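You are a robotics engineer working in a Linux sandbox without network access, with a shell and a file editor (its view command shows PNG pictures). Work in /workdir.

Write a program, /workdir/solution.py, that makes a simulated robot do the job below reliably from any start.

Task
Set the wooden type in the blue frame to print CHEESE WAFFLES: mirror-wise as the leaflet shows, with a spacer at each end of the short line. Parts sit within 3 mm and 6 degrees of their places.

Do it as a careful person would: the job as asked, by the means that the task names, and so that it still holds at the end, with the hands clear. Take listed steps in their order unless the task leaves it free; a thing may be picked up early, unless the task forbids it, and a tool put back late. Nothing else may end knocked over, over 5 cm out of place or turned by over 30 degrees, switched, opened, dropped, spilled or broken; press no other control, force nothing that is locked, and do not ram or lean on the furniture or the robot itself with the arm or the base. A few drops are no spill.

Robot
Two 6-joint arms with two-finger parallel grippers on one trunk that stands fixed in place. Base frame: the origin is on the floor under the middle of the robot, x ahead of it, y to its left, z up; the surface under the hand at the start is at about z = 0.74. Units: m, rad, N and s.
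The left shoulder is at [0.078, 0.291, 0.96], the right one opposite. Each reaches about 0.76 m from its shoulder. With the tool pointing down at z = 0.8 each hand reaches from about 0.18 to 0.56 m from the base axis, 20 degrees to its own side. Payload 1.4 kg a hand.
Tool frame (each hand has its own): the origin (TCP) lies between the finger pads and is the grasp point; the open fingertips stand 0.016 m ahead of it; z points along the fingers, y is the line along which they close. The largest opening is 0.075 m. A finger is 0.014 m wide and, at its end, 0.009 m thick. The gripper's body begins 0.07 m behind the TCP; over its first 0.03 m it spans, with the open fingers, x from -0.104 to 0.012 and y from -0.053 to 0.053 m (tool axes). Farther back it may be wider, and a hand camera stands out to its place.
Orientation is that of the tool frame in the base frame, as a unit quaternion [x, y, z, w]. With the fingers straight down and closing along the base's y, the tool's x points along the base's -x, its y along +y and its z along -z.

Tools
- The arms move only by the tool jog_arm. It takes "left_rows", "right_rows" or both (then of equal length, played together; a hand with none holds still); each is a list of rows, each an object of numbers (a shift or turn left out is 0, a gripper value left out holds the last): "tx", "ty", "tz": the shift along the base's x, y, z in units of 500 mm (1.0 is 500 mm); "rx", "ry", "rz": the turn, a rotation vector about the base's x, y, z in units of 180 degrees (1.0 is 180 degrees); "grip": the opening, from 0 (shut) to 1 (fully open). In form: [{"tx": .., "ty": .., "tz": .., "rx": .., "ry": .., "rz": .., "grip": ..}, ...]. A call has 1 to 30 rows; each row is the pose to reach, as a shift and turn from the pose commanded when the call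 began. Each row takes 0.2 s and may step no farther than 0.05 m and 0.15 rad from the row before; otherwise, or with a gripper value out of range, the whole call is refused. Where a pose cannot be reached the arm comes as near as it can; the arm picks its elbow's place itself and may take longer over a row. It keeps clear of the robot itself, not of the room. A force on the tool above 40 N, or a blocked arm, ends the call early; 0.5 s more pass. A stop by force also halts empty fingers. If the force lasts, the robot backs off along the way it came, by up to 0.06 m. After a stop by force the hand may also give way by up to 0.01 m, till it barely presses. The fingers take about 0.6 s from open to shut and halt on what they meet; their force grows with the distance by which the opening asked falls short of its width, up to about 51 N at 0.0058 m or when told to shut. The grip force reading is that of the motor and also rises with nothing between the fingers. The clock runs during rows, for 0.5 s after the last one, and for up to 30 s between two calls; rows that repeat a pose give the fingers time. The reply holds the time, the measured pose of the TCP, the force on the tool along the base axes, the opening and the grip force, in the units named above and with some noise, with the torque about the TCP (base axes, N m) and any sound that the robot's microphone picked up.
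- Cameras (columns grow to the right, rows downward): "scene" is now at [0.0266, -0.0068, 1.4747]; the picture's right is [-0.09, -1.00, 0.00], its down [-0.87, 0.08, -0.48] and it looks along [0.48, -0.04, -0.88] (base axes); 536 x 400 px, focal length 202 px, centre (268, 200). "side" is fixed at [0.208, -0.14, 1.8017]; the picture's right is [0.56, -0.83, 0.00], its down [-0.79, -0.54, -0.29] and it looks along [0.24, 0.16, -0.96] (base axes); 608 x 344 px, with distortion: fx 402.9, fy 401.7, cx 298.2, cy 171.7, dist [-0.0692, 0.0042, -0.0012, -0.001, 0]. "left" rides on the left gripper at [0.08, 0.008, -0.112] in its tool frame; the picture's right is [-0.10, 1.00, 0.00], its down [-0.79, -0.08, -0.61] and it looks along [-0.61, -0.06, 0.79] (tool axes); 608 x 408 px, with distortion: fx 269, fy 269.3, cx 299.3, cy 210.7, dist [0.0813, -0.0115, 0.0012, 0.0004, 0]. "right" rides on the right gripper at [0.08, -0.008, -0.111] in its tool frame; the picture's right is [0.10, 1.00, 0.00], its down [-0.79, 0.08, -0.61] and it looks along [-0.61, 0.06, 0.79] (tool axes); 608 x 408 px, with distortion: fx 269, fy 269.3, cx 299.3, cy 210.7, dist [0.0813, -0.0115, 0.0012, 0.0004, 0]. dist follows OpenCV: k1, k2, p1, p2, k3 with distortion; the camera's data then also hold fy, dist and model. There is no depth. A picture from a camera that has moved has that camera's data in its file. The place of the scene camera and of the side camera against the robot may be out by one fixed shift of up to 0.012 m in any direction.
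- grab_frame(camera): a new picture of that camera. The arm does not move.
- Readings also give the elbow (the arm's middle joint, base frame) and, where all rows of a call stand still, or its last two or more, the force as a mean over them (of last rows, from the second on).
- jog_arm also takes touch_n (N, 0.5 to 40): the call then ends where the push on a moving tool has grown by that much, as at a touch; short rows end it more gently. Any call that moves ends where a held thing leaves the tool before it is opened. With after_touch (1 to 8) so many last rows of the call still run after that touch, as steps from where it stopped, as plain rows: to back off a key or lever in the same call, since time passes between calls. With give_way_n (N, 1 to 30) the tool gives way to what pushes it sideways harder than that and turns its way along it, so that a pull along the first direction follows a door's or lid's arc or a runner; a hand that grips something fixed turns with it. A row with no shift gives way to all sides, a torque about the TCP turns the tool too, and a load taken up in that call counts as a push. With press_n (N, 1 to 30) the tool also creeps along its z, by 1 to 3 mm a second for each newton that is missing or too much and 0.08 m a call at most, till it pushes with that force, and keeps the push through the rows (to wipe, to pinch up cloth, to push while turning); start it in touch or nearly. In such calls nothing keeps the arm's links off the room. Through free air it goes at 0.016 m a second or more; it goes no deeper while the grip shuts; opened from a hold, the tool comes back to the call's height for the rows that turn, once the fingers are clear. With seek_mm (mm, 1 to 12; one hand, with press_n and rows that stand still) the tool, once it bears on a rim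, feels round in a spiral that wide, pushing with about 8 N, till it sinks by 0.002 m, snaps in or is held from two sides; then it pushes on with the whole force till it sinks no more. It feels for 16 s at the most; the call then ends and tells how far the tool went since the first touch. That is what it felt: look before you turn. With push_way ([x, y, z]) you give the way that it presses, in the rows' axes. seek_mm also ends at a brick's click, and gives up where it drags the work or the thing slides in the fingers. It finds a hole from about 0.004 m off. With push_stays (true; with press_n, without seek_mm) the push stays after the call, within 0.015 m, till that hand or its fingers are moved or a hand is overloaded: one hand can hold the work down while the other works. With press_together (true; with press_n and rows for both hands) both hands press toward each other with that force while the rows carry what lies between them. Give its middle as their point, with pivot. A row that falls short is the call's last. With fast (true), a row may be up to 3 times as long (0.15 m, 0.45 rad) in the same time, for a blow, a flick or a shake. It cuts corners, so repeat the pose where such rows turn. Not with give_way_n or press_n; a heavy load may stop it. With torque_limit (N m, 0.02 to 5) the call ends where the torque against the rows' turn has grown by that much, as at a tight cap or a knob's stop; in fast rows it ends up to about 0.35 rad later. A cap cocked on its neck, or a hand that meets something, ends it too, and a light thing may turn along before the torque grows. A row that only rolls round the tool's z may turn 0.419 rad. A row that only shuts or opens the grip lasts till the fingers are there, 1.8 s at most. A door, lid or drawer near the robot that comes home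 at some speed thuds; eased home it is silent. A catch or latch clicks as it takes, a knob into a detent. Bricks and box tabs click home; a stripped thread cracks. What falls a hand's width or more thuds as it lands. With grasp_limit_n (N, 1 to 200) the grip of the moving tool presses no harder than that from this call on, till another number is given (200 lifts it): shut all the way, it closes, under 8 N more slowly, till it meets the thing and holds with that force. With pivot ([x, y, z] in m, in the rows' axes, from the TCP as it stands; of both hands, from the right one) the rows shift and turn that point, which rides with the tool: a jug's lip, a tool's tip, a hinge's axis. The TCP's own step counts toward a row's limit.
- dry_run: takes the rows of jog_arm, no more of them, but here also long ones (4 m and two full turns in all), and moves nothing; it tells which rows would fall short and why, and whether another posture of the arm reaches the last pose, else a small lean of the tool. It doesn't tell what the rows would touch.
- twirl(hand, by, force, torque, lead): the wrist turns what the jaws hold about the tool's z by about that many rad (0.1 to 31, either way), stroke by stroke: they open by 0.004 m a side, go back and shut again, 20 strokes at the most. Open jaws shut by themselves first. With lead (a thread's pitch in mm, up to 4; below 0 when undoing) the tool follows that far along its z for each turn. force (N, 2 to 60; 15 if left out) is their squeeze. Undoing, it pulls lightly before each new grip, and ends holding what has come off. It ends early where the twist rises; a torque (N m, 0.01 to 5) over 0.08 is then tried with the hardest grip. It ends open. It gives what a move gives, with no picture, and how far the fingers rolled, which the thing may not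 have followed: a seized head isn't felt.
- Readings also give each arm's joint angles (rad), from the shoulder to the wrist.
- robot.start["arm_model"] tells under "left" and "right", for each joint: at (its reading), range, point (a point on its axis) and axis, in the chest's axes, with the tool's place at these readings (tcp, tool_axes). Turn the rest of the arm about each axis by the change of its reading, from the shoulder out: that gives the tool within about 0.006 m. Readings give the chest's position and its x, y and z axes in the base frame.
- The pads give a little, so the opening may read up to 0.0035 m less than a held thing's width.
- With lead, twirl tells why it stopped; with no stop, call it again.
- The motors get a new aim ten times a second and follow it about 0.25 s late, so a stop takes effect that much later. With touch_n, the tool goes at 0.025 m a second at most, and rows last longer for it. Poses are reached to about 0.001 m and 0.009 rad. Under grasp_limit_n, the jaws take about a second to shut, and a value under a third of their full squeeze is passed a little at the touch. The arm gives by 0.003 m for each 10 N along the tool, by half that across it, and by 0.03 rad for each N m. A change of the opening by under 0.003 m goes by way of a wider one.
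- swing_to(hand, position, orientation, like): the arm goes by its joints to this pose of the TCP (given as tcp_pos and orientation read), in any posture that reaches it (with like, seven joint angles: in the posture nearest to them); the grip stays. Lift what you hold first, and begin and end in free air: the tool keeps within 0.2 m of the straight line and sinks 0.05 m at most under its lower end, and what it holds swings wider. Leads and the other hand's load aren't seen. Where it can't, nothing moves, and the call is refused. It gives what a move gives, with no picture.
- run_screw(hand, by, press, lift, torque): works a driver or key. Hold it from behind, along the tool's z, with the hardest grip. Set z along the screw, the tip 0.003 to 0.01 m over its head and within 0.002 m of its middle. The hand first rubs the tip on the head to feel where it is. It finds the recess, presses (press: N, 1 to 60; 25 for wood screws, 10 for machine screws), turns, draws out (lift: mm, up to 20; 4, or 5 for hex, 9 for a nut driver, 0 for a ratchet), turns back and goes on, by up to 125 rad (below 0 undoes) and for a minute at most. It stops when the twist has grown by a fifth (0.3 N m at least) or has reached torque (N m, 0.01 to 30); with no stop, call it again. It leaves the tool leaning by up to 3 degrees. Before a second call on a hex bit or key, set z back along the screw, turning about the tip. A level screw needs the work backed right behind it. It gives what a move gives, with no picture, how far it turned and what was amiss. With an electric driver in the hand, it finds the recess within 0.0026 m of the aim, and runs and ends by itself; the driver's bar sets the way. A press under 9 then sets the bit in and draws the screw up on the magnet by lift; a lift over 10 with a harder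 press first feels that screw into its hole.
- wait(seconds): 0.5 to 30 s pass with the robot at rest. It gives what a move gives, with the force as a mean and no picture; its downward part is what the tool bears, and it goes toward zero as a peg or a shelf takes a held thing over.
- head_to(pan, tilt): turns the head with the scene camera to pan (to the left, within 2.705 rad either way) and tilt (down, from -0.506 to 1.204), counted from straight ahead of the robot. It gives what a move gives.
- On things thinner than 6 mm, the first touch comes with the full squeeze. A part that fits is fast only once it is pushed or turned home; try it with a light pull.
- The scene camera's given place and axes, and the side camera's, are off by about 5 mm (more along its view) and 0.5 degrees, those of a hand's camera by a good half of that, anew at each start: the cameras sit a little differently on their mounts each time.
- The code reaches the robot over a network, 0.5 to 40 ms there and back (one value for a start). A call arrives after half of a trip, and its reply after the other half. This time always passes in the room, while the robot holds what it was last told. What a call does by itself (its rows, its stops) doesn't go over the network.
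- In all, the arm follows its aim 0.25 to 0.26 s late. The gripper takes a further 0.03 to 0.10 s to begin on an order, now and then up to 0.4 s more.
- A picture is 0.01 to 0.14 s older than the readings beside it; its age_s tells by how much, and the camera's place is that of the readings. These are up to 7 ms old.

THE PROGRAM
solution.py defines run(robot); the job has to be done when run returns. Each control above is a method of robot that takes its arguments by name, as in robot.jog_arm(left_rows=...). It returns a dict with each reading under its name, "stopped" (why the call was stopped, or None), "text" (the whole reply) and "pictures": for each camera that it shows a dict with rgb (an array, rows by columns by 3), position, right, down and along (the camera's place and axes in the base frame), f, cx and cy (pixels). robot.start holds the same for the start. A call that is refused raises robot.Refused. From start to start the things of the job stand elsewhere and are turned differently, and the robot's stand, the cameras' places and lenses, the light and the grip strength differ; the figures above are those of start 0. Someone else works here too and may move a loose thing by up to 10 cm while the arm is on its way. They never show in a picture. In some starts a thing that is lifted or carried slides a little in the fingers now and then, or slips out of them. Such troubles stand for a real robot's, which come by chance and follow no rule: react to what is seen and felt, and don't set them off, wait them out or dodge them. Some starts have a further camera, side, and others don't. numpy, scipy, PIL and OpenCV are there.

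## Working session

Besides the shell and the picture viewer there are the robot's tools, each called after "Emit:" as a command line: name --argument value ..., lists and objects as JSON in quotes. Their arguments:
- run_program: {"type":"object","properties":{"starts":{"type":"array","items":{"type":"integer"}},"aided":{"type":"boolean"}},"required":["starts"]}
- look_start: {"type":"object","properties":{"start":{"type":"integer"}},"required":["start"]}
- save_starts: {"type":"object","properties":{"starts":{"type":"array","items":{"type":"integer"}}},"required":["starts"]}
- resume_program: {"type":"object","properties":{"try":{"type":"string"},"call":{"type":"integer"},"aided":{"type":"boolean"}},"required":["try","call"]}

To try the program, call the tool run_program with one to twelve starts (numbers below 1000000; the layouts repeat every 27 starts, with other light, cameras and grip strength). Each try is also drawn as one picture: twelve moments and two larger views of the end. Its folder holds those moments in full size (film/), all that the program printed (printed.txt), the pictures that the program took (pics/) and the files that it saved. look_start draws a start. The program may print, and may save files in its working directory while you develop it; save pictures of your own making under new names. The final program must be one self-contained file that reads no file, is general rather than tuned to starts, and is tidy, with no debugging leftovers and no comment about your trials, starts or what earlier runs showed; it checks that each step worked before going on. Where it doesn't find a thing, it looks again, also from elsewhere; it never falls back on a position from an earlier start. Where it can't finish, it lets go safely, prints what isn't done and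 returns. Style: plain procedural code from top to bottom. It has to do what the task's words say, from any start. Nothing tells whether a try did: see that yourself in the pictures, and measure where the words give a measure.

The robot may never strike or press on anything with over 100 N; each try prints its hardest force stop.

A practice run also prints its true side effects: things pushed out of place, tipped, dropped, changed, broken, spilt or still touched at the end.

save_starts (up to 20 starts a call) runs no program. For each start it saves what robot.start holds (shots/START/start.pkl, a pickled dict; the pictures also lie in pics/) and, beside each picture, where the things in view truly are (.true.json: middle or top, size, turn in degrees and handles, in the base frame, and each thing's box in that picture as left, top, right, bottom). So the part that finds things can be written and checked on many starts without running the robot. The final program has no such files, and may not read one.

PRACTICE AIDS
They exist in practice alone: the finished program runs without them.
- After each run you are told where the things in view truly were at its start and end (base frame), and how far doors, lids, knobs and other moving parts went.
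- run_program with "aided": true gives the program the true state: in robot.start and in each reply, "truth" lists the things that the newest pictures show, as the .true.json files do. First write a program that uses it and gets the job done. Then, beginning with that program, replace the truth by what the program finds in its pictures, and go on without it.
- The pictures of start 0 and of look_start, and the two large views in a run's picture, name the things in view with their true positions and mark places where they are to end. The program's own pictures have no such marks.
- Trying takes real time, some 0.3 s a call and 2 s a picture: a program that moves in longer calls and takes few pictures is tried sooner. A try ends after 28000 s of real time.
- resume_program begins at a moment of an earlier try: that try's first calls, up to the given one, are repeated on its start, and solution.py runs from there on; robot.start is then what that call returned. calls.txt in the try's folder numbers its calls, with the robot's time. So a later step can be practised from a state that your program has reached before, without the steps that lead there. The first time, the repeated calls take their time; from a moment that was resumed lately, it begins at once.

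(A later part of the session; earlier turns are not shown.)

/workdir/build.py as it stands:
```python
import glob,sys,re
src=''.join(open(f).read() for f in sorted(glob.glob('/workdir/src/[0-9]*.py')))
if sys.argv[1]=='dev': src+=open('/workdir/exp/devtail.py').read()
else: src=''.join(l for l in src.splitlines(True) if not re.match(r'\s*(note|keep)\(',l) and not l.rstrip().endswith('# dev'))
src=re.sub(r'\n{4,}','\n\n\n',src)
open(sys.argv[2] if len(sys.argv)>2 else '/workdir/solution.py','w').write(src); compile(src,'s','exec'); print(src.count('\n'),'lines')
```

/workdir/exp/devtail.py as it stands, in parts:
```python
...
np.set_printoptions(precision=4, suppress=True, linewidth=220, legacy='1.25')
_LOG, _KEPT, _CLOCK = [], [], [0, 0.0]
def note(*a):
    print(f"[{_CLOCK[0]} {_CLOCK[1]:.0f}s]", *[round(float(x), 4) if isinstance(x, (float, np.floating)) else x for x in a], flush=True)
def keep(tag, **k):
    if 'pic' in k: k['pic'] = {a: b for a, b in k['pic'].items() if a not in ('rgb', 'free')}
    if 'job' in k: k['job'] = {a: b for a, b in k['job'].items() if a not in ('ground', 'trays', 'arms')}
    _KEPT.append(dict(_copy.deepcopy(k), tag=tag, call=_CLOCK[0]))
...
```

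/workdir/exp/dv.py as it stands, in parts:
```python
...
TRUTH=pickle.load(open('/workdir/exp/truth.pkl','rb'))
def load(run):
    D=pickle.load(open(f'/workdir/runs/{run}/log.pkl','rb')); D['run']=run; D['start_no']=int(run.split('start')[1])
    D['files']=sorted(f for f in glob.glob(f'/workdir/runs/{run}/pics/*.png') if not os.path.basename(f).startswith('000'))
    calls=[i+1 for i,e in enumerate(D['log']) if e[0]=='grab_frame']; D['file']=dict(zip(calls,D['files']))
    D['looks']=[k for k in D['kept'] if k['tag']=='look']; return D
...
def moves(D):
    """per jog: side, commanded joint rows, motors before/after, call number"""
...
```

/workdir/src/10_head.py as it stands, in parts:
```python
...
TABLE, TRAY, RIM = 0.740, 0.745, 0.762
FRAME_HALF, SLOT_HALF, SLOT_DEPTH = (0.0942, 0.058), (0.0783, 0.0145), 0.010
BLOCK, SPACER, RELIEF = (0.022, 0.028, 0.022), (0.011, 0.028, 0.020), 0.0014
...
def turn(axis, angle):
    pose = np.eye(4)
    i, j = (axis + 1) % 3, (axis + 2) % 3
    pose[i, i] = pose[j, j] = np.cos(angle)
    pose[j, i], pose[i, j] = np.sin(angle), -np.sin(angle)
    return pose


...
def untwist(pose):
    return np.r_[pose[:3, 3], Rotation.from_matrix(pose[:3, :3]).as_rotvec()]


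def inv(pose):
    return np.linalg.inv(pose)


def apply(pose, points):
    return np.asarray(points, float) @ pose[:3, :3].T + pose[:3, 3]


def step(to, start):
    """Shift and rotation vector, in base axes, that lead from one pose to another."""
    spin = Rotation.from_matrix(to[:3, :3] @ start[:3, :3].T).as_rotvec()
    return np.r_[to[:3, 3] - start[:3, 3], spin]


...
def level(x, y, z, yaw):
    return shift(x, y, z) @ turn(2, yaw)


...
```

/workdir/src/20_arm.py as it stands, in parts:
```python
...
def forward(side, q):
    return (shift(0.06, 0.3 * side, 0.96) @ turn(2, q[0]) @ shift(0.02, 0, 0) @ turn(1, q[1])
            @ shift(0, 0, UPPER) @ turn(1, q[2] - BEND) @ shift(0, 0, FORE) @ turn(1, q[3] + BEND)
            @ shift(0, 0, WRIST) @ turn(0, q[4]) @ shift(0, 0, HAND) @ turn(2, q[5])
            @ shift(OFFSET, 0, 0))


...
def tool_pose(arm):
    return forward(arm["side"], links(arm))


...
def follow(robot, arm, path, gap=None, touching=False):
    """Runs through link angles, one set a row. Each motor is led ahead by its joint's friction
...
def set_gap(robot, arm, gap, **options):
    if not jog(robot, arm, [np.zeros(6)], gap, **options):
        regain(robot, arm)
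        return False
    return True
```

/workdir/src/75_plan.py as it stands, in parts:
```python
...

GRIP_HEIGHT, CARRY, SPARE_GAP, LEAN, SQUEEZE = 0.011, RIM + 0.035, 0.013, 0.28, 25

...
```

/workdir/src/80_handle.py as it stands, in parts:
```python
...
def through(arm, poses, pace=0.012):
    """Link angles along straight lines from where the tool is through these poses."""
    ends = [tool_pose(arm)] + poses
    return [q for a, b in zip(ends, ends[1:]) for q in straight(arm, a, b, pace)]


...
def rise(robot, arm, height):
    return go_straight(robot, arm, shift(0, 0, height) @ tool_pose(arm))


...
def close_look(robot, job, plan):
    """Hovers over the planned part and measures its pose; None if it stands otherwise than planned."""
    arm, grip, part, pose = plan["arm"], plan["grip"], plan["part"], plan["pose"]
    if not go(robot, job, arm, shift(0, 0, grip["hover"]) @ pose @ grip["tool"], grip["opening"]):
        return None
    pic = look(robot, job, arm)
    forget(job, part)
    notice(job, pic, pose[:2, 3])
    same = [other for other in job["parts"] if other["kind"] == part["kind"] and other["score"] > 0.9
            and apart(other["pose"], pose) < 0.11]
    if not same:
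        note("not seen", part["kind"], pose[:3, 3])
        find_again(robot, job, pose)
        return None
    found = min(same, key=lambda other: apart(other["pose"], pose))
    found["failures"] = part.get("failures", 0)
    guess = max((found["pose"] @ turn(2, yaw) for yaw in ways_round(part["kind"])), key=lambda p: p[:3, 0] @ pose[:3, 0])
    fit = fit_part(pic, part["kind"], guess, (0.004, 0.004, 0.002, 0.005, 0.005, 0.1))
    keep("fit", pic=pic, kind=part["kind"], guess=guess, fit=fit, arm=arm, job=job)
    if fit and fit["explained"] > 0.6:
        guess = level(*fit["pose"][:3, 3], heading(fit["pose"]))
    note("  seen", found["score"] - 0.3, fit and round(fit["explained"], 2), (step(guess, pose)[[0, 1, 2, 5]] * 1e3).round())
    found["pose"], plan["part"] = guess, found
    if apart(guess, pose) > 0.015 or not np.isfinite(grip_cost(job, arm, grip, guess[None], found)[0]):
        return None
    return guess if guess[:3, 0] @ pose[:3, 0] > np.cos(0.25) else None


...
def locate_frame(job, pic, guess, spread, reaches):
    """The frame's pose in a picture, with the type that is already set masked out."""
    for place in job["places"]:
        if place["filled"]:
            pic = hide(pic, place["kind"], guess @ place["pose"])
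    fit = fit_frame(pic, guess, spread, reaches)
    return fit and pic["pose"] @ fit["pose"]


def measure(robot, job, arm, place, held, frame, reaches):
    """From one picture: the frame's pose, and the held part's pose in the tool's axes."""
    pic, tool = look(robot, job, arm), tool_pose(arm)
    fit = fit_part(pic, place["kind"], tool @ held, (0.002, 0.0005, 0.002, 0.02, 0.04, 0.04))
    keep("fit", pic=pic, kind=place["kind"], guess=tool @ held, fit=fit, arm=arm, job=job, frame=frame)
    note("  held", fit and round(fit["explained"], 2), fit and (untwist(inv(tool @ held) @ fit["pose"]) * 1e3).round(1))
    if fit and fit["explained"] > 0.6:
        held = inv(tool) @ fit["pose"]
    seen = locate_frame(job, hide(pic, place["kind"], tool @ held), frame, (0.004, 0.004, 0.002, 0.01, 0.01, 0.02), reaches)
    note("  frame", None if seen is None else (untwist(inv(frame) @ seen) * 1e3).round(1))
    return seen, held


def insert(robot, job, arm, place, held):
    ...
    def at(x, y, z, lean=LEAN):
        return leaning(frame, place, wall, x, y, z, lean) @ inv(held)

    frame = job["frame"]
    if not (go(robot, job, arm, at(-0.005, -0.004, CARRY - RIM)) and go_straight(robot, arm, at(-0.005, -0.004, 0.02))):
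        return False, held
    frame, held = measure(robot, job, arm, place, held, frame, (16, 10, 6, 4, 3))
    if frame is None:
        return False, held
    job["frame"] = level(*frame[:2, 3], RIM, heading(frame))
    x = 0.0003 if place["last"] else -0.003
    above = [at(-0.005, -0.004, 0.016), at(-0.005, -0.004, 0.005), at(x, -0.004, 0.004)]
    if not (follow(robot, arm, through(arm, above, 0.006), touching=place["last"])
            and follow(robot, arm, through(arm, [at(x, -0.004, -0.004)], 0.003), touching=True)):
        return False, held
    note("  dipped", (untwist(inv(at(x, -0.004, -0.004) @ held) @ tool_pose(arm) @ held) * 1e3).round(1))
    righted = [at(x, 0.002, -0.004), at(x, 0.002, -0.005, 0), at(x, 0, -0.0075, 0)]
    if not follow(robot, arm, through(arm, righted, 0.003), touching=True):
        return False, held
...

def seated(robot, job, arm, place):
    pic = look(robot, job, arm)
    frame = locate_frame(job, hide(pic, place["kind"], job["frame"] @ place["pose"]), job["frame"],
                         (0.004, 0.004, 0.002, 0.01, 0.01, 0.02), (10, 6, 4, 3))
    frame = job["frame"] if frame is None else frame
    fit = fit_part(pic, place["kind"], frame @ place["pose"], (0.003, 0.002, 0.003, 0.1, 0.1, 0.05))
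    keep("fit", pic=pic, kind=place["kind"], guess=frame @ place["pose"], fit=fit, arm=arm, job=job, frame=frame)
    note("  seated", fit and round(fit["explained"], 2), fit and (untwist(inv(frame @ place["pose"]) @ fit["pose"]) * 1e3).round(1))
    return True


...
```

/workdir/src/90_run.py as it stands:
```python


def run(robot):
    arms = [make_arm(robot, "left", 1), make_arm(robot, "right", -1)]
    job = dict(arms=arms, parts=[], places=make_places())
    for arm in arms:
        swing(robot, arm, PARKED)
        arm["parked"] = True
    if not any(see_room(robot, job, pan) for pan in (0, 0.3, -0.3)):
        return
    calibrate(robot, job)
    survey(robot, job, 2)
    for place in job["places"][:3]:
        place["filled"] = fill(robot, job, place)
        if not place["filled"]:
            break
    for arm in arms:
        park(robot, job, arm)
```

Emit:
run_program --starts '[8,17]' --aided true

```text
start 8: the program ran to its end; ended at 182 s after 125 calls; force stops 0; side effects: tf c1 is still touched; picture: runs/011_start8/film.png
truly, at the start (base frame, m): type frame middle [0.338, 0.05, 0.751], turned -90.0 degrees; letter c block middle [0.332, -0.343, 0.752], turned -171.0 degrees; letter h block middle [0.313, -0.17, 0.757], turned 120.0 degrees; letter e block middle [0.473, 0.33, 0.752], turned 56.0 degrees; letter e block middle [0.469, -0.014, 0.752], turned 102.0 degrees; letter s block middle [0.393, -0.356, 0.752], turned -157.0 degrees; letter e block middle [0.479, 0.418, 0.752], turned -174.0 degrees; letter w block middle [0.245, 0.161, 0.752], turned -132.0 degrees; letter a block middle [0.519, 0.218, 0.752], turned -144.0 degrees; letter f block middle [0.229, -0.071, 0.752], turned -171.0 degrees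; letter f block middle [0.475, 0.078, 0.752], turned -61.0 degrees; letter l block middle [0.564, -0.228, 0.752], turned 114.0 degrees; letter e block middle [0.468, 0.139, 0.752], turned -26.0 degrees; letter s block middle [0.482, -0.081, 0.752], turned 96.0 degrees; metal spacer middle [0.313, -0.125, 0.755], turned -121.0 degrees; metal spacer middle [0.414, 0.336, 0.755], turned -22.0 degrees
truly, at the end (base frame, m): type frame middle [0.338, 0.05, 0.751], turned -90.0 degrees; letter c block middle [0.332, -0.343, 0.752], turned -171.0 degrees; letter h block middle [0.365, 0.023, 0.808], turned -89.0 degrees; letter e block middle [0.473, 0.33, 0.752], turned 56.0 degrees; letter e block middle [0.469, -0.014, 0.752], turned 102.0 degrees; letter s block middle [0.393, -0.356, 0.752], turned -157.0 degrees; letter e block middle [0.479, 0.418, 0.752], turned -174.0 degrees; letter w block middle [0.245, 0.161, 0.752], turned -132.0 degrees; letter a block middle [0.519, 0.218, 0.752], turned -144.0 degrees; letter f block middle [0.229, -0.071, 0.752], turned -171.0 degrees; letter f block middle [0.475, 0.078, 0.752], turned -61.0 degrees; letter l block middle [0.564, -0.228, 0.752], turned 114.0 degrees; letter e block middle [0.468, 0.139, 0.752], turned -26.0 degrees; letter s block middle [0.482, -0.081, 0.752], turned 96.0 degrees; metal spacer middle [0.313, -0.125, 0.755], turned -121.0 degrees; metal spacer middle [0.414, 0.336, 0.755], turned -22.0 degrees
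[4 4s] leaflet 0.9172
[37 53s] calibrated 16 [1.7 2.  0.7 1.4 1.8 0.9 1.  0.9 1.3 1.8 1.6 2.2 2.  1.8 0.8 2.5] [0.3485 0.0467 0.762 ] [array([-14.1,  -6.1,   4. , -44. , -21.6, -33.2]), array([-22.1,   7.2,  -1. ,   2.1,   7. ,  35.5])]
[70 117s] map P0.92 S0.95 E0.93 _0.94 F0.94 H0.94 L0.91 C0.96 S0.93 W0.95 E0.93 O0.93 _0.97 F0.94 E0.94 U0.93 A0.92 E0.94
[70 117s] right True 0.0
[73 125s]   seen 0.9327 0.98 [0. 1. 1. 8.]
[74 127s]    settle [ 1.7 -0.2  1.2  6.7 -4.7 -3.2]
[76 130s]   gripped 26.9 [ 1.4 -0.3  1.7  5.5 -1.1 -4.6]
[80 137s]   held 0.97 [ -3.5  -0.   -4.9  17.5 -21.8   3.6]
[80 137s]   frame [ 0.5 -0.5 -0.7 -9.  -7.6  1.8]
[82 140s] dip      est [-4.4 -0.6  8.9] rx 16.4 true [-3.3 -1.  10.3] 17
[84 141s] slide    est [-5.5 -1.9  9. ] rx 17.3 true [-3.3 -1.  11.3] 18
[86 143s] right    est [-7.5  1.   7.8] rx 1.6 true [-6.3  1.   9.3] 2
[88 145s] down     est [-7.8  1.4  7.8] rx 1.2 true [-6.3  1.   9.3] 2
[92 149s]   held 0.98 [ -3.6   0.3  -4.9  31.7 -27.1 -10.2]
[92 149s]   frame [-0.5  0.6  0.3 -4.1  3.2  2.2]
[94 152s] dip      est [-5.3  0.   6.7] rx 11.8 true [-5.3 -0.   8.3] 12
[96 153s] slide    est [-5.5 -1.2  7.4] rx 12.9 true [-5.3 -0.   9.3] 13
[98 155s] right    est [-7.4 -0.2  7.7] rx 1.5 true [-6.3 -0.   9.3] 1
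[100 156s] down     est [-6.6 -0.4  2.8] rx 0.5 true [-6.3 -0.   4.3] 1
[104 161s]   held 0.97 [ -3.6   0.1  -4.8  22.4 -17.4  -1.3]
[104 161s]   frame [ 0.6 -0.4 -0.   0.6 -1.8 -1.5]
[106 164s] dip      est [-5.5 -0.6  9. ] rx 16.3 true [-4.3 -1.  10.3] 16
[108 165s] slide    est [-5.7 -2.4  9.1] rx 17.7 true [-4.3 -2.  11.3] 18
[110 167s] right    est [-9.7  3.8  7.5] rx 2.1 true [-8.3  5.   9.3] 2
[112 169s] down     est [-8.5  3.2  7.2] rx 1.4 true [-8.3  4.   9.3] 2
[116 173s]   held 0.98 [ -3.4  -0.2  -4.7  12.9 -28.9  -9.7]
[116 173s]   frame [-0.2  0.5 -0.1 -1.4  3.3 -0.5]
[118 175s] dip      est [-6.8  3.9  8.7] rx 7.3 true [-6.3  4.  10.3] 7
[120 177s] slide    est [-8.3 -2.4  6.1] rx 7.5 true [-6.3 -1.   7.3] 8
[122 178s] right    est [-6.5 -1.4  7.4] rx 0.9 true [-6.3 -0.   9.3] 1
[124 180s] down     est [-8.4 -0.   2.3] rx 0.5 true [-7.3 -0.   4.3] 1
[125 182s] cpu 28.0374

start 17: the program ran to its end; ended at 182 s after 127 calls; force stops 0; side effects: tf c1 is still touched; picture: runs/011_start17/film.png
truly, at the start (base frame, m): type frame middle [0.362, -0.188, 0.751], turned 82.0 degrees; letter c block middle [0.377, -0.379, 0.757], turned 82.0 degrees; letter h block middle [0.513, -0.236, 0.752], turned -117.0 degrees; letter e block middle [0.242, -0.175, 0.752], turned 140.0 degrees; letter e block middle [0.262, -0.533, 0.752], turned 131.0 degrees; letter s block middle [0.504, -0.116, 0.752], turned 167.0 degrees; letter e block middle [0.627, 0.14, 0.752], turned 3.0 degrees; letter w block middle [0.302, 0.034, 0.757], turned -120.0 degrees; letter a block middle [0.535, 0.153, 0.752], turned -140.0 degrees; letter f block middle [0.305, -0.36, 0.757], turned 84.0 degrees; letter f block middle [0.383, 0.095,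 0.757], turned -129.0 degrees; letter l block middle [0.495, -0.477, 0.752], turned 114.0 degrees; letter e block middle [0.491, -0.015, 0.752], turned 130.0 degrees; letter s block middle [0.53, -0.355, 0.752], turned 68.0 degrees; metal spacer middle [0.262, -0.245, 0.75], turned -27.0 degrees; metal spacer middle [0.317, 0.256, 0.75], turned 41.0 degrees
truly, at the end (base frame, m): type frame middle [0.362, -0.188, 0.751], turned 82.0 degrees; letter c block middle [0.377, -0.379, 0.757], turned 82.0 degrees; letter h block middle [0.384, -0.223, 0.805], turned 81.0 degrees; letter e block middle [0.242, -0.175, 0.752], turned 140.0 degrees; letter e block middle [0.262, -0.533, 0.752], turned 131.0 degrees; letter s block middle [0.504, -0.116, 0.752], turned 167.0 degrees; letter e block middle [0.627, 0.14, 0.752], turned 3.0 degrees; letter w block middle [0.302, 0.034, 0.757], turned -120.0 degrees; letter a block middle [0.535, 0.153, 0.752], turned -140.0 degrees; letter f block middle [0.305, -0.36, 0.757], turned 84.0 degrees; letter f block middle [0.383, 0.095, 0.757], turned -129.0 degrees; letter l block middle [0.495, -0.477, 0.752], turned 114.0 degrees; letter e block middle [0.491, -0.015, 0.752], turned 130.0 degrees; letter s block middle [0.53, -0.355, 0.752], turned 68.0 degrees; metal spacer middle [0.262, -0.245, 0.75], turned -27.0 degrees; metal spacer middle [0.317, 0.256, 0.75], turned 41.0 degrees
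[4 4s] leaflet 0.927
[37 52s] calibrated 15 [1.5 1.1 1.9 0.8 1.4 1.9 3.5 0.8 1.2 3.4 1.6 2.  1.  1.  0.8] [ 0.3735 -0.1771  0.762 ] [array([ 45.4,  31.3, -21.3,  69.5,  -0.7,  52. ]), array([ 38.7,  -9.9,  15. , -60.2,  10.7,  -0.7])]
[70 115s] map E0.92 C0.94 _0.64 F0.95 E0.94 P0.96 H0.94 S0.94 L0.91 E0.94 _0.95 O0.95 A0.94 _0.65 S0.95 F0.94 W0.94 E0.93 _0.92 U0.91
[70 115s] right True 0.0
[73 124s]   seen 0.9011 0.94 [  7.   3.  -2. -15.]
[74 126s]    settle [ 0.1  2.1  0.6 -2.4 -4.   8.1]
[75 128s]    settle [-0.3  2.2  1.  -2.6 -3.3  0.7]
[76 129s]    settle [-0.   1.3  1.  -2.6 -3.3  1.1]
[78 131s]   gripped 27.0 [ 0.2  1.2  1.  -2.6 -3.3  5.1]
[82 139s]   held 0.85 [ 1.   0.1 -2.   3.8 33.5 15.2]
[82 139s]   frame [ 0.2 -1.7 -0.1 -6.2 -2.8  0.4]
[84 141s] dip      est [-5.5 -0.2  6.7] rx -16.1 true [-6.8  0.1  8.3] 16
[86 142s] slide    est [-6.2  3.3  7.6] rx -17.2 true [-7.2  3.1  9.3] 17
[88 144s] right    est [-3.3 -2.5  6.2] rx -1.7 true [-5.3 -3.7  9.3] 2
[90 146s] down     est [-3.1 -3.1  4.9] rx -1.6 true [-5.4 -2.7  9.3] 2
[94 150s]   held 0.86 [  1.3  -0.1  -2.  -11.5  19.9   5.6]
[94 150s]   frame [ 0.2  0.2 -0.7 -0.7 -1.   0.1]
[96 153s] dip      est [-5.2  0.3  5.2] rx -11.3 true [-6.9  1.1  7.3] 12
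[98 154s] slide    est [-5.7  1.8  5.6] rx -12.3 true [-6.1  2.2  7.3] 13
[100 156s] right    est [-4.   0.7  4.9] rx -0.9 true [-5.8  0.2  7.3] 2
[102 157s] down     est [-3.5  1.   0.6] rx -0.5 true [-4.8  0.4  3.3] 1
[106 162s]   held 0.73 [-1.2 -0.2 -1.1 -6.7 66.5 24.9]
[106 162s]   frame [ 0.2 -0.2  0.1 -0.7 -0.3 -0.5]
[108 164s] dip      est [-4.8  1.7  7.4] rx -15.8 true [-6.   1.2  6.3] 16
[110 166s] slide    est [-5.2  3.   7.5] rx -17.1 true [-6.1  2.2  6.3] 17
[112 168s] right    est [-3.9 -0.8  9.4] rx -1.4 true [-5.5 -1.8 10.3] 3
[114 169s] down     est [-4.3 -0.5  8.1] rx -1.1 true [-5.7 -0.8  9.3] 2
[118 174s]   held 0.76 [  0.   -0.3  -1.3 -11.3   8.   18. ]
[118 174s]   frame [ 0.1  0.9 -0.6 -0.4  0.  -1.6]
[120 176s] dip      est [-4.7 -2.6  9. ] rx -7.1 true [-5.4 -2.7  8.3] 8
[122 178s] slide    est [-4.1  1.8  6.2] rx -7.8 true [-5.   1.4  5.3] 9
[124 179s] right    est [-2.8  0.7  3.4] rx -1.0 true [-3.8  0.5  3.3] 2
[126 180s] down     est [-2.1  0.6  1.2] rx -0.6 true [-2.8  0.6  1.3] 2
[127 182s] cpu 25.4378
```

```bash
cd /workdir; python3 - <<'E'
s=open('src/80_handle.py').read()
a=s.index('    x = 0.0003 if place["last"]'); b=s.index('def seated(')
s=s[:a]+'''    x = 0.003 if place["last"] else -0.005
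    above = [at(-0.006, -0.004, 0.017)] + [at(-0.006, -0.004, 0.004), at(x, -0.004, 0.004)] * place["last"]
    entry = [at(x, -0.004, -0.007), at(x, 0.005, -0.007), at(x, 0.003, -0.008, 0), at(x, 0, -0.012, 0)]
    if not follow(robot, arm, through(arm, above + entry, 0.005), touching=True):
        return False, held
    measure(robot, job, arm, place, held, frame, (8, 5, 3, 3))
    off = untwist(inv(frame @ place["pose"]) @ tool_pose(arm) @ held)
    note("  in slot", (off * 1e3).round(1))
    keep("in", off=off, wall=wall, kind=place["kind"], place=place)
    if off[2] > 0.0045:
        rise(robot, arm, 0.035)
        return False, held
    z = off[2] - SLOT_DEPTH + 0.003
    follow(robot, arm, through(arm, [at(x, -0.0005, z, 0), at(0.004, -0.0005, z, 0), at(0, -0.0005, z, 0)], 0.005), touching=True)
    note("  packed", (untwist(inv(frame @ place["pose"]) @ tool_pose(arm) @ held) * 1e3).round(1))
    set_gap(robot, arm, BLOCK[1] + SPARE_GAP)
    rise(robot, arm, 0.045)
    return True, held


'''+s[b:]
s=s.replace('''    if fit and fit["explained"] > 0.6:
        held = inv(tool) @ fit["pose"]
''','')
s=s.replace('''keep("fit", pic=pic, kind=place["kind"], guess=tool @ held, fit=fit, arm=arm, job=job, frame=frame)
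''','''keep("fit", pic=pic, kind=place["kind"], guess=tool @ held, fit=fit, arm=arm, job=job, frame=frame, stage="held", place=place)
''').replace('guess=guess, fit=fit, arm=arm, job=job)','guess=guess, fit=fit, arm=arm, job=job, stage="hover")').replace('''guess=frame @ place["pose"], fit=fit, arm=arm, job=job, frame=frame)''','''guess=frame @ place["pose"], fit=fit, arm=arm, job=job, frame=frame, stage="seated", place=place)''')
open('src/80_handle.py','w').write(s)
s=open('src/75_plan.py').read()
s=s.replace("= 0.011, RIM + 0.035, 0.013, 0.28, 25","= 0.013, RIM + 0.035, 0.013, 0.16, 40")
open('src/75_plan.py','w').write(s)
s=open('src/90_run.py').read()
s=s.replace('job["places"][:3]','job["places"]')
open('src/90_run.py','w').write(s)
s=open('exp/devtail.py').read()
s=s.replace('''    print(f"[{_CLOCK[0]} {_CLOCK[1]:.0f}s]", *[round(float(x), 4) if isinstance(x, (float, np.floating)) else x for x in a], flush=True)''','''    print(f"[{_CLOCK[0]} {_CLOCK[1]:.0f}s]", *[round(float(x), 4) if isinstance(x, (float, np.floating)) else x for x in a], flush=True, file=_NOTES)''')
s=s.replace("_LOG, _KEPT, _CLOCK = [], [], [0, 0.0]","_LOG, _KEPT, _CLOCK = [], [], [0, 0.0]\n_NOTES = open('notes.txt', 'w')")
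open('exp/devtail.py','w').write(s)
E
python3 build.py dev
```

```text
1345 lines
```

Emit:
run_program --starts '[0,8,17,5]' --aided true

```text
start 0: the program ran to its end; ended at 1350 s after 850 calls; force stops 0; side effects: none; picture: runs/012_start0/film.png
truly, at the start (base frame, m): type frame middle [0.381, -0.034, 0.751], turned 95.0 degrees; letter c block middle [0.538, -0.233, 0.752], turned 70.0 degrees; letter h block middle [0.544, -0.376, 0.752], turned -35.0 degrees; letter e block middle [0.28, 0.204, 0.752], turned 179.0 degrees; letter e block middle [0.375, -0.265, 0.757], turned 109.0 degrees; letter s block middle [0.487, -0.134, 0.752], turned -71.0 degrees; letter e block middle [0.577, 0.172, 0.752], turned -176.0 degrees; letter w block middle [0.281, 0.0, 0.752], turned 74.0 degrees; letter a block middle [0.507, 0.03, 0.752], turned -62.0 degrees; letter f block middle [0.327, -0.249, 0.757], turned -84.0 degrees; letter f block middle [0.322, 0.31, 0.752], turned 3.0 degrees; letter l block middle [0.543, -0.168, 0.752], turned -62.0 degrees; letter e block middle [0.598, 0.232, 0.752], turned 172.0 degrees; letter s block middle [0.499, -0.026, 0.752], turned -162.0 degrees; metal spacer middle [0.288, -0.082, 0.75], turned -156.0 degrees; metal spacer middle [0.319, 0.147, 0.755], turned -3.0 degrees
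truly, at the end (base frame, m): type frame middle [0.381, -0.034, 0.751], turned 95.0 degrees; letter c block middle [0.413, -0.087, 0.764], turned -85.0 degrees; letter h block middle [0.411, -0.065, 0.764], turned 95.0 degrees; letter e block middle [0.405, -0.022, 0.768], turned -85.0 degrees; letter e block middle [0.409, -0.043, 0.764], turned -85.0 degrees; letter s block middle [0.405, 0.0, 0.764], turned 95.0 degrees; letter e block middle [0.403, 0.022, 0.764], turned -85.0 degrees; letter w block middle [0.281, 0.0, 0.752], turned 74.0 degrees; letter a block middle [0.507, 0.03, 0.752], turned -62.0 degrees; letter f block middle [0.327, -0.249, 0.757], turned -84.0 degrees; letter f block middle [0.322, 0.31, 0.752], turned 3.0 degrees; letter l block middle [0.543, -0.168, 0.752], turned -62.0 degrees; letter e block middle [0.598, 0.232, 0.752], turned 172.0 degrees; letter s block middle [0.499, -0.026, 0.752], turned -162.0 degrees; metal spacer middle [0.414, -0.104, 0.767], turned -85.0 degrees; metal spacer middle [0.4, 0.147, 0.755], turned 1.0 degrees

start 8: the program ran to its end; ended at 666 s after 425 calls; force stops 0; side effects: none; picture: runs/012_start8/film.png
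truly, at the start (base frame, m): type frame middle [0.338, 0.05, 0.751], turned -90.0 degrees; letter c block middle [0.332, -0.343, 0.752], turned -171.0 degrees; letter h block middle [0.313, -0.17, 0.757], turned 120.0 degrees; letter e block middle [0.473, 0.33, 0.752], turned 56.0 degrees; letter e block middle [0.469, -0.014, 0.752], turned 102.0 degrees; letter s block middle [0.393, -0.356, 0.752], turned -157.0 degrees; letter e block middle [0.479, 0.418, 0.752], turned -174.0 degrees; letter w block middle [0.245, 0.161, 0.752], turned -132.0 degrees; letter a block middle [0.519, 0.218, 0.752], turned -144.0 degrees; letter f block middle [0.229, -0.071, 0.752], turned -171.0 degrees; letter f block middle [0.475, 0.078, 0.752], turned -61.0 degrees; letter l block middle [0.564, -0.228, 0.752], turned 114.0 degrees; letter e block middle [0.468, 0.139, 0.752], turned -26.0 degrees; letter s block middle [0.482, -0.081, 0.752], turned 96.0 degrees; metal spacer middle [0.313, -0.125, 0.755], turned -121.0 degrees; metal spacer middle [0.414, 0.336, 0.755], turned -22.0 degrees
truly, at the end (base frame, m): type frame middle [0.338, 0.05, 0.751], turned -90.0 degrees; letter c block middle [0.365, -0.006, 0.764], turned -90.0 degrees; letter h block middle [0.365, 0.016, 0.764], turned -90.0 degrees; letter e block middle [0.365, 0.038, 0.764], turned -90.0 degrees; letter e block middle [0.365, 0.106, 0.764], turned -90.0 degrees; letter s block middle [0.393, -0.356, 0.752], turned -157.0 degrees; letter e block middle [0.479, 0.418, 0.752], turned -174.0 degrees; letter w block middle [0.245, 0.161, 0.752], turned -132.0 degrees; letter a block middle [0.519, 0.218, 0.752], turned -144.0 degrees; letter f block middle [0.229, -0.071, 0.752], turned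 -171.0 degrees; letter f block middle [0.475, 0.078, 0.752], turned -61.0 degrees; letter l block middle [0.564, -0.228, 0.752], turned 114.0 degrees; letter e block middle [0.365, 0.06, 0.764], turned -90.0 degrees; letter s block middle [0.365, 0.082, 0.763], turned 93.0 degrees; metal spacer middle [0.437, 0.139, 0.75], turned 1.0 degrees; metal spacer middle [0.365, -0.023, 0.762], turned -90.0 degrees

start 17: the program ran to its end; ended at 926 s after 530 calls; force stops 0; side effects: none; picture: runs/012_start17/film.png
truly, at the start (base frame, m): type frame middle [0.362, -0.188, 0.751], turned 82.0 degrees; letter c block middle [0.377, -0.379, 0.757], turned 82.0 degrees; letter h block middle [0.513, -0.236, 0.752], turned -117.0 degrees; letter e block middle [0.242, -0.175, 0.752], turned 140.0 degrees; letter e block middle [0.262, -0.533, 0.752], turned 131.0 degrees; letter s block middle [0.504, -0.116, 0.752], turned 167.0 degrees; letter e block middle [0.627, 0.14, 0.752], turned 3.0 degrees; letter w block middle [0.302, 0.034, 0.757], turned -120.0 degrees; letter a block middle [0.535, 0.153, 0.752], turned -140.0 degrees; letter f block middle [0.305, -0.36, 0.757], turned 84.0 degrees; letter f block middle [0.383, 0.095, 0.757], turned -129.0 degrees; letter l block middle [0.495, -0.477, 0.752], turned 114.0 degrees; letter e block middle [0.491, -0.015, 0.752], turned 130.0 degrees; letter s block middle [0.53, -0.355, 0.752], turned 68.0 degrees; metal spacer middle [0.262, -0.245, 0.75], turned -27.0 degrees; metal spacer middle [0.317, 0.256, 0.75], turned 41.0 degrees
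truly, at the end (base frame, m): type frame middle [0.362, -0.188, 0.751], turned 82.0 degrees; letter c block middle [0.381, -0.247, 0.764], turned -98.0 degrees; letter h block middle [0.384, -0.226, 0.764], turned 82.0 degrees; letter e block middle [0.39, -0.182, 0.764], turned -98.0 degrees; letter e block middle [0.387, -0.204, 0.764], turned -98.0 degrees; letter s block middle [0.504, -0.116, 0.752], turned 167.0 degrees; letter e block middle [0.396, -0.138, 0.764], turned -98.0 degrees; letter w block middle [0.302, 0.034, 0.757], turned -120.0 degrees; letter a block middle [0.535, 0.153, 0.752], turned -140.0 degrees; letter f block middle [0.305, -0.36, 0.757], turned 84.0 degrees; letter f block middle [0.383, 0.095, 0.757], turned -129.0 degrees; letter l block middle [0.495, -0.477, 0.752], turned 114.0 degrees; letter e block middle [0.488, -0.016, 0.752], turned 130.0 degrees; letter s block middle [0.393, -0.16, 0.764], turned -98.0 degrees; metal spacer middle [0.379, -0.264, 0.762], turned -98.0 degrees; metal spacer middle [0.378, 0.315, 0.75], turned 40.0 degrees

start 5: the program ran to its end; ended at 783 s after 467 calls; force stops 0; side effects: none; picture: runs/012_start5/film.png
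truly, at the start (base frame, m): type frame middle [0.317, 0.001, 0.751], turned -55.0 degrees; letter c block middle [0.497, -0.07, 0.752], turned 66.0 degrees; letter h block middle [0.505, -0.156, 0.752], turned 1.0 degrees; letter e block middle [0.494, 0.088, 0.752], turned -8.0 degrees; letter e block middle [0.217, -0.256, 0.752], turned -97.0 degrees; letter s block middle [0.314, -0.261, 0.757], turned -168.0 degrees; letter e block middle [0.469, 0.029, 0.752], turned -174.0 degrees; letter w block middle [0.212, 0.205, 0.752], turned 10.0 degrees; letter a block middle [0.477, 0.216, 0.752], turned 85.0 degrees; letter f block middle [0.401, -0.262, 0.757], turned -142.0 degrees; letter f block middle [0.356, 0.389, 0.752], turned -66.0 degrees; letter l block middle [0.353, -0.175, 0.757], turned -68.0 degrees; letter e block middle [0.248, 0.364, 0.752], turned 157.0 degrees; letter s block middle [0.523, -0.289, 0.752], turned -152.0 degrees; metal spacer middle [0.279, -0.19, 0.755], turned 35.0 degrees; metal spacer middle [0.512, 0.361, 0.75], turned 129.0 degrees
truly, at the end (base frame, m): type frame middle [0.317, 0.001, 0.751], turned -55.0 degrees; letter c block middle [0.37, -0.028, 0.764], turned -57.0 degrees; letter h block middle [0.505, -0.153, 0.754], turned 2.0 degrees; letter e block middle [0.494, 0.088, 0.752], turned -8.0 degrees; letter e block middle [0.217, -0.256, 0.752], turned -97.0 degrees; letter s block middle [0.314, -0.261, 0.757], turned -168.0 degrees; letter e block middle [0.469, 0.029, 0.752], turned -174.0 degrees; letter w block middle [0.212, 0.205, 0.752], turned 10.0 degrees; letter a block middle [0.477, 0.216, 0.752], turned 85.0 degrees; letter f block middle [0.401, -0.262, 0.757], turned -142.0 degrees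; letter f block middle [0.356, 0.389, 0.752], turned -66.0 degrees; letter l block middle [0.353, -0.175, 0.757], turned -68.0 degrees; letter e block middle [0.248, 0.364, 0.752], turned 157.0 degrees; letter s block middle [0.523, -0.289, 0.752], turned -152.0 degrees; metal spacer middle [0.38, -0.043, 0.762], turned -56.0 degrees; metal spacer middle [0.512, 0.361, 0.75], turned 129.0 degrees
```

```bash
cd /workdir/exp; cat >> dv.py <<'E'
I=lambda a,s=1e3:' '.join(f'{x*s:4.1f}' for x in a)
def true_frame(D,like):
    f=[t for t in TRUTH[D['start_no']%27] if 'frame' in t['name']][0]; F=level(*f['centre'][:2],RIM,np.radians(f['yaw']))
    return F if F[:3,0]@like[:3,0]>0 else F@turn(2,np.pi)
def true_rel(D,k):
    """true offset of the part (nearest to the estimate) from its place, and tilt"""
    T=[t for t in D['log'][k['call']-1][2].get('truth',[]) if 'frame' not in t['name']]
    if not T: return np.zeros(3)*np.nan,0
    F=true_frame(D,k['frame']); h=np.array((0,0,.0117 if k['kind']!='_' else .01))
    e=apply(inv(k['frame'])@k['guess'],h); T=[t for t in T if ('spacer' in t['name'])==(k['kind']=='_')] or T
    t=min(T,key=lambda t:np.linalg.norm(apply(inv(F),t['centre'])-e))
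    return apply(inv(F@k['place']['pose']),t['centre'])-h,t['tilt']
E
cat > sm.py <<'E'
from dv import *
for run in sys.argv[1:]:
    D=load(run); print('==',run); prev=None
    K=[k for k in D['kept'] if k['tag'] in('fit','in')]
    for i,k in enumerate(K):
        if k['tag']=='in':
            a,b=K[i-2],K[i-1]; h=np.array((0,0,.0117 if k['kind']!='_' else .01))
            est=apply(inv(a['frame']@a['place']['pose'])@a['guess'],h)-h
            a2=dict(a,frame=b['frame']); est=apply(inv(b['frame']@a['place']['pose'])@a['guess'],h)-h
            tr,tilt=true_rel(D,b); T=a['arm']['name'][0]; pitch=np.degrees(np.arcsin((inv(a['guess'])@tool_pose(a['arm']))[0,2]))
            line=f"{k['call']} {k['kind']} {T}{pitch:3.0f} w{k['wall']:+d} bias {I(true_rel(D,a2)[0]-est)} | in {I(k['off'][:3])} true {I(tr)} t{tilt}"
            if i+1<len(K) and K[i+1].get('stage')=='seated' and k['off'][2]<.0045:
                s=K[i+1]; tr,tilt=true_rel(D,s); line+=f" | END {I(tr)} t{tilt}"
            print(line)
E
python3 sm.py 012_start8 012_start5 | cut -c1-130
```

```text
== 012_start8
85 _ l -0 w-1 bias -0.5 -0.2  1.8 | in -0.3  2.7  7.5 true -1.8  2.0 10.0 t1
91 _ l -0 w-1 bias -0.5  0.1  1.7 | in  0.9  4.5  7.3 true -0.8  4.0 10.0 t1
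97 _ l -0 w-1 bias -0.5 -0.4  2.0 | in  0.8  3.0  6.7 true -0.8  3.0 10.0 t1
114 _ l -0 w-1 bias -0.7 -0.5  0.9 | in -0.5  0.7 -0.3 true -2.8 -0.0  2.0 t1 | END -0.8 -0.0  0.0 t0
130 C r  1 w-1 bias -0.1 -0.0 -0.6 | in -7.8  2.4  9.2 true -7.3  1.0 10.3 t1
136 C r  1 w-1 bias -0.4  0.1 -0.9 | in -6.7  0.8  0.2 true -6.3 -0.0  0.3 t1 | END -0.3 -0.0  0.3 t0
154 H r -0 w-1 bias  0.7  1.0  0.3 | in -10.1  4.3  8.9 true -9.3  4.0  9.3 t2
160 H r -0 w-1 bias  1.2  1.2 -0.1 | in -11.5  6.1  8.3 true -10.3  7.0 10.3 t2
166 H r -0 w-1 bias  0.7  1.1  0.5 | in -10.3  4.4  9.3 true -8.3  5.0 10.3 t2
184 H r  0 w-1 bias  0.8  0.4 -1.0 | in -10.1  0.6  0.3 true -8.3 -0.0  0.3 t1 | END -0.3 -0.0  0.3 t0
203 E l -1 w-1 bias -0.7 -0.3  2.3 | in  0.7  3.3  5.9 true -0.3  3.0  9.3 t1
209 E l -1 w-1 bias -0.7 -0.2  2.7 | in -0.2  1.1 -2.1 true -0.3 -0.0  1.3 t1 | END -0.3 -0.0  0.3 t0
224 E l  0 w-1 bias -0.6 -0.5  2.0 | in -0.8  0.1 -1.9 true -2.3 -0.0  1.3 t0 | END -2.3 -0.0  0.3 t0
240 S r -8 w-1 bias -0.6  0.3 -1.9 | in -11.5 -0.1 -0.0 true -11.3  0.0  0.3 t1 | END -2.3  0.0  0.3 t0
256 E r-16 w-1 bias  2.7  0.2  2.3 | in -9.7  0.7 -1.2 true -7.3  0.0  1.3 t1 | END -2.3  0.0  0.3 t0
== 012_start5
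83 _ r  0 w-1 bias  0.1 -1.2  3.1 | in -6.0  6.3  6.2 true -5.2  5.0 10.0 t1
89 _ r  0 w-1 bias  1.0 -0.4  3.3 | in -6.1  5.6  5.0 true -5.2  5.0 10.0 t1
95 _ r  0 w-1 bias  0.9 -0.8  2.9 | in -5.8  4.3  6.5 true -3.6  3.9 10.0 t1
113 _ r -0 w-1 bias -0.1 -0.7  3.5 | in -6.4  5.3  6.1 true -5.8  4.2 10.0 t1
119 _ r -0 w-1 bias -0.6 -1.0  3.5 | in -5.0  6.1  6.4 true -4.4  4.4 10.0 t1
125 _ r -0 w-1 bias  0.1 -0.6  2.8 | in -5.2  3.9  6.1 true -4.7  2.2 10.0 t1
142 _ r  0 w-1 bias  0.6 -1.0  1.7 | in -5.6  2.9  7.9 true -3.9  1.7 10.0 t1
148 _ r  0 w-1 bias  0.5 -1.3  1.7 | in -5.1  6.2  7.9 true -3.8  5.3 10.0 t1
154 _ r  0 w-1 bias  0.2 -0.9  1.2 | in -4.7  4.9  7.6 true -3.6  3.9 10.0 t1
173 _ r -0 w-1 bias -1.0 -0.7  2.6 | in -6.1  0.7 -0.9 true -6.4 -0.2  0.0 t1 | END -0.6 -0.6  0.0 t0
188 C r  8 w-1 bias -1.5 -0.2 -0.4 | in -6.3  4.5 10.1 true -7.1  3.2  9.3 t1
194 C r  8 w-1 bias -1.1 -0.3 -0.3 | in -5.7  5.4  9.5 true -6.5  4.0  9.3 t1
200 C r  8 w-1 bias -0.7 -0.1 -1.1 | in -6.1  5.3  9.6 true -7.3  4.6  9.3 t1
232 C l  7 w-1 bias -1.4 -0.4  1.5 | in -5.7 -1.8 -0.6 true -7.1 -0.4  1.3 t1 | END -2.1 -0.2  0.3 t0
```

```bash
cd /workdir/exp; cat > t3.py <<'E'
from dv import *
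def jac(s,q):
    P=forward(s,q); return np.array([step(forward(s,q+d),P)/1e-6 for d in np.eye(6)*1e-6]).T
for run in ['012_start8','012_start17']:
  D=load(run)
  for side,n in ((1,'left'),(-1,'right')):
    X=[];Y=[]
    for m in moves(D):
        if m['side']==side and m['cmd'][-1][2]>.6:
            r=D['log'][m['call']-1][2]; X.append(m['cmd'][-1]-m['q1']); Y.append(jac(side,m['q1']).T@np.r_[r[n+'_force'],r[n+'_moment']])
    X=np.array(X);Y=np.array(Y); ok=(abs(X).max(1)<.08)
    print(run,n,ok.sum(),[(round(np.polyfit(X[ok,j],Y[ok,j],1)[0],1),round(np.corrcoef(X[ok,j],Y[ok,j])[0,1],2)) for j in range(6)])
D=load('012_start8')
for m in moves(D):
    if 146<=m['call']<=160 or 180<=m['call']<=186: print(m['call'],len(m['cmd'])-1,I(m['cmd'][-1]-m['q1']),'F',m['force'])
E
python3 t3.py; grep -n -A12 "PLAN _" ../runs/012_start8/notes.txt | tail -32 | cut -c1-150
```

```text
012_start8 left 203 [(-23.9, -0.51), (-25.0, -0.51), (-74.4, -0.77), (14.2, 0.2), (0.4, 0.02), (-7.5, -0.59)]
012_start8 right 95 [(-19.4, -0.36), (-0.2, -0.0), (-93.3, -0.77), (30.0, 0.26), (0.0, 0.0), (-6.4, -0.29)]
012_start17 left 90 [(-29.7, -0.4), (8.8, 0.21), (-116.8, -0.9), (46.7, 0.42), (-5.8, -0.29), (-5.5, -0.27)]
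012_start17 right 221 [(-15.7, -0.24), (-10.3, -0.23), (-95.7, -0.82), (7.0, 0.09), (-5.8, -0.45), (-5.8, -0.31)]
146 3  2.2 -18.3 -10.6  0.7  0.7 -14.1 F [-0.1 -0.8 -4.2]
147 1  2.2 -18.3 -7.6 -1.3  0.7 -11.1 F [-0.2 -0.9  1.1]
148 2  2.2 -18.3 -7.6 -1.3  0.7 -11.1 F [-0.2 -0.9  0.6]
149 6 -0.5 -22.0 -17.0 12.2  2.7 -0.3 F [-0.4 -0.1 -4.4]
150 16  6.9 22.6 -17.7 11.3 18.3 -9.9 F [-4.9 -8.6  0. ]
151 4  5.8 15.8 26.0 -22.6  2.8 10.7 F [ 1.4 -1.4  3.5]
153 18 -9.7 41.7 -11.5 -19.4 -14.8 -17.0 F [-8.2 -6.6  4.3]
155 5 -2.0 -23.2 -38.2 27.1 -0.2  1.2 F [-0.2  0.6 -4.1]
156 5  4.7 -34.4 11.2 -14.5 15.6 10.9 F [ 6.2  7.6 -1.4]
157 3 -1.2 17.2 20.0 -17.4 -12.3 -0.0 F [-0.2  0.5  2.6]
159 19 -9.6 34.5 -7.7 -19.3 -16.4 -14.4 F [-8.4 -7.2  2.7]
180 19  4.5 26.9 -23.8 15.6 14.2 -10.5 F [-6.1 -8.6  0.8]
181 4 -1.7 22.1 14.8 -18.1 -13.7 -1.2 F [-0.2 -0.6  2.8]
183 19 -9.6 26.3 -15.1 -12.6 -2.9 -14.7 F [-8.9 -8.2  1.8]
185 9  2.2 28.9 -20.1 11.7 18.8  7.4 F [-6.1 -8.8  0.9]
186 1  2.2 26.9 -20.1  9.7 16.8  7.4 F [-5.7 -6.8  0.6]
186-[358 568s]   frame None
187:[363 577s] PLAN _ left True 0.3615 0.0 0.0
188-[365 579s]   seen 0.7898 0.92 [ 1. -1. -2.  5.]
189-[366 581s]    settle [-0.  -0.9 -0.1 -1.4  6.9 -3.4]
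190-[368 584s]   gripped 26.7 [-0.5 -0.7  0.  -0.7  8.7 -5.4]
191-[372 590s]   held 0.8 [  1.3   0.    0.9  -3.3 -68.5   5.4]
192-[372 590s]   frame None
193-[375 592s]   held 0.79 [  1.6   0.1   0.5   1.6 -73.3  -0.2]
194-[375 592s]   frame None
195-[378 596s]   held 0.79 [  1.5   0.1   0.5  -1.1 -75.2   3.3]
196-[378 596s]   frame None
197:[383 606s] PLAN _ left True 0.3615 0.0 0.0
198-[385 607s]   seen 0.7856 0.95 [ 2. -1. -3.  6.]
199-[386 609s]    settle [-1.   1.1 -1.3  1.9  3.5 -4.3]
200-[388 612s]   gripped 26.6 [-0.8  1.1 -0.3  2.3  4.4 -5.3]
201-[392 618s]   held 0.79 [ 1.1  0.1 -0.4 -2.2 71.8 -3.2]
202-[392 618s]   frame None
203-[395 621s]   held 0.81 [ 1.4  0.1 -0.4 -0.8  4.4 -3.7]
204-[395 621s]   frame None
205-[398 624s]   held 0.79 [ 1.1  0.  -0.2 -0.9 45.5  0.1]
206-[398 624s]   frame None
207:[403 633s] PLAN _ left True 0.3615 0.0 0.0
208-[405 634s]   seen 0.7961 0.96 [ 2. -0. -4. 31.]
209-[406 636s]    settle [0.2 1.3 0.1 2.5 2.2 0.6]
210-[408 639s]   gripped 26.6 [ 0.8  1.4  1.9  2.8  3.  -8.4]
211-[412 645s]   held 0.78 [  1.   -0.1   1.   -5.  -65.2   2.3]
212-[412 645s]   frame None
213-[415 648s]   held 0.79 [  0.7  -0.1   1.5  -6.  -69.    1. ]
214-[415 648s]   frame None
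215-[418 651s]   held 0.79 [  0.9  -0.1   1.1  -1.5 -67.   -2.9]
216-[418 651s]   frame None
217-[425 666s] cpu 66.455
```

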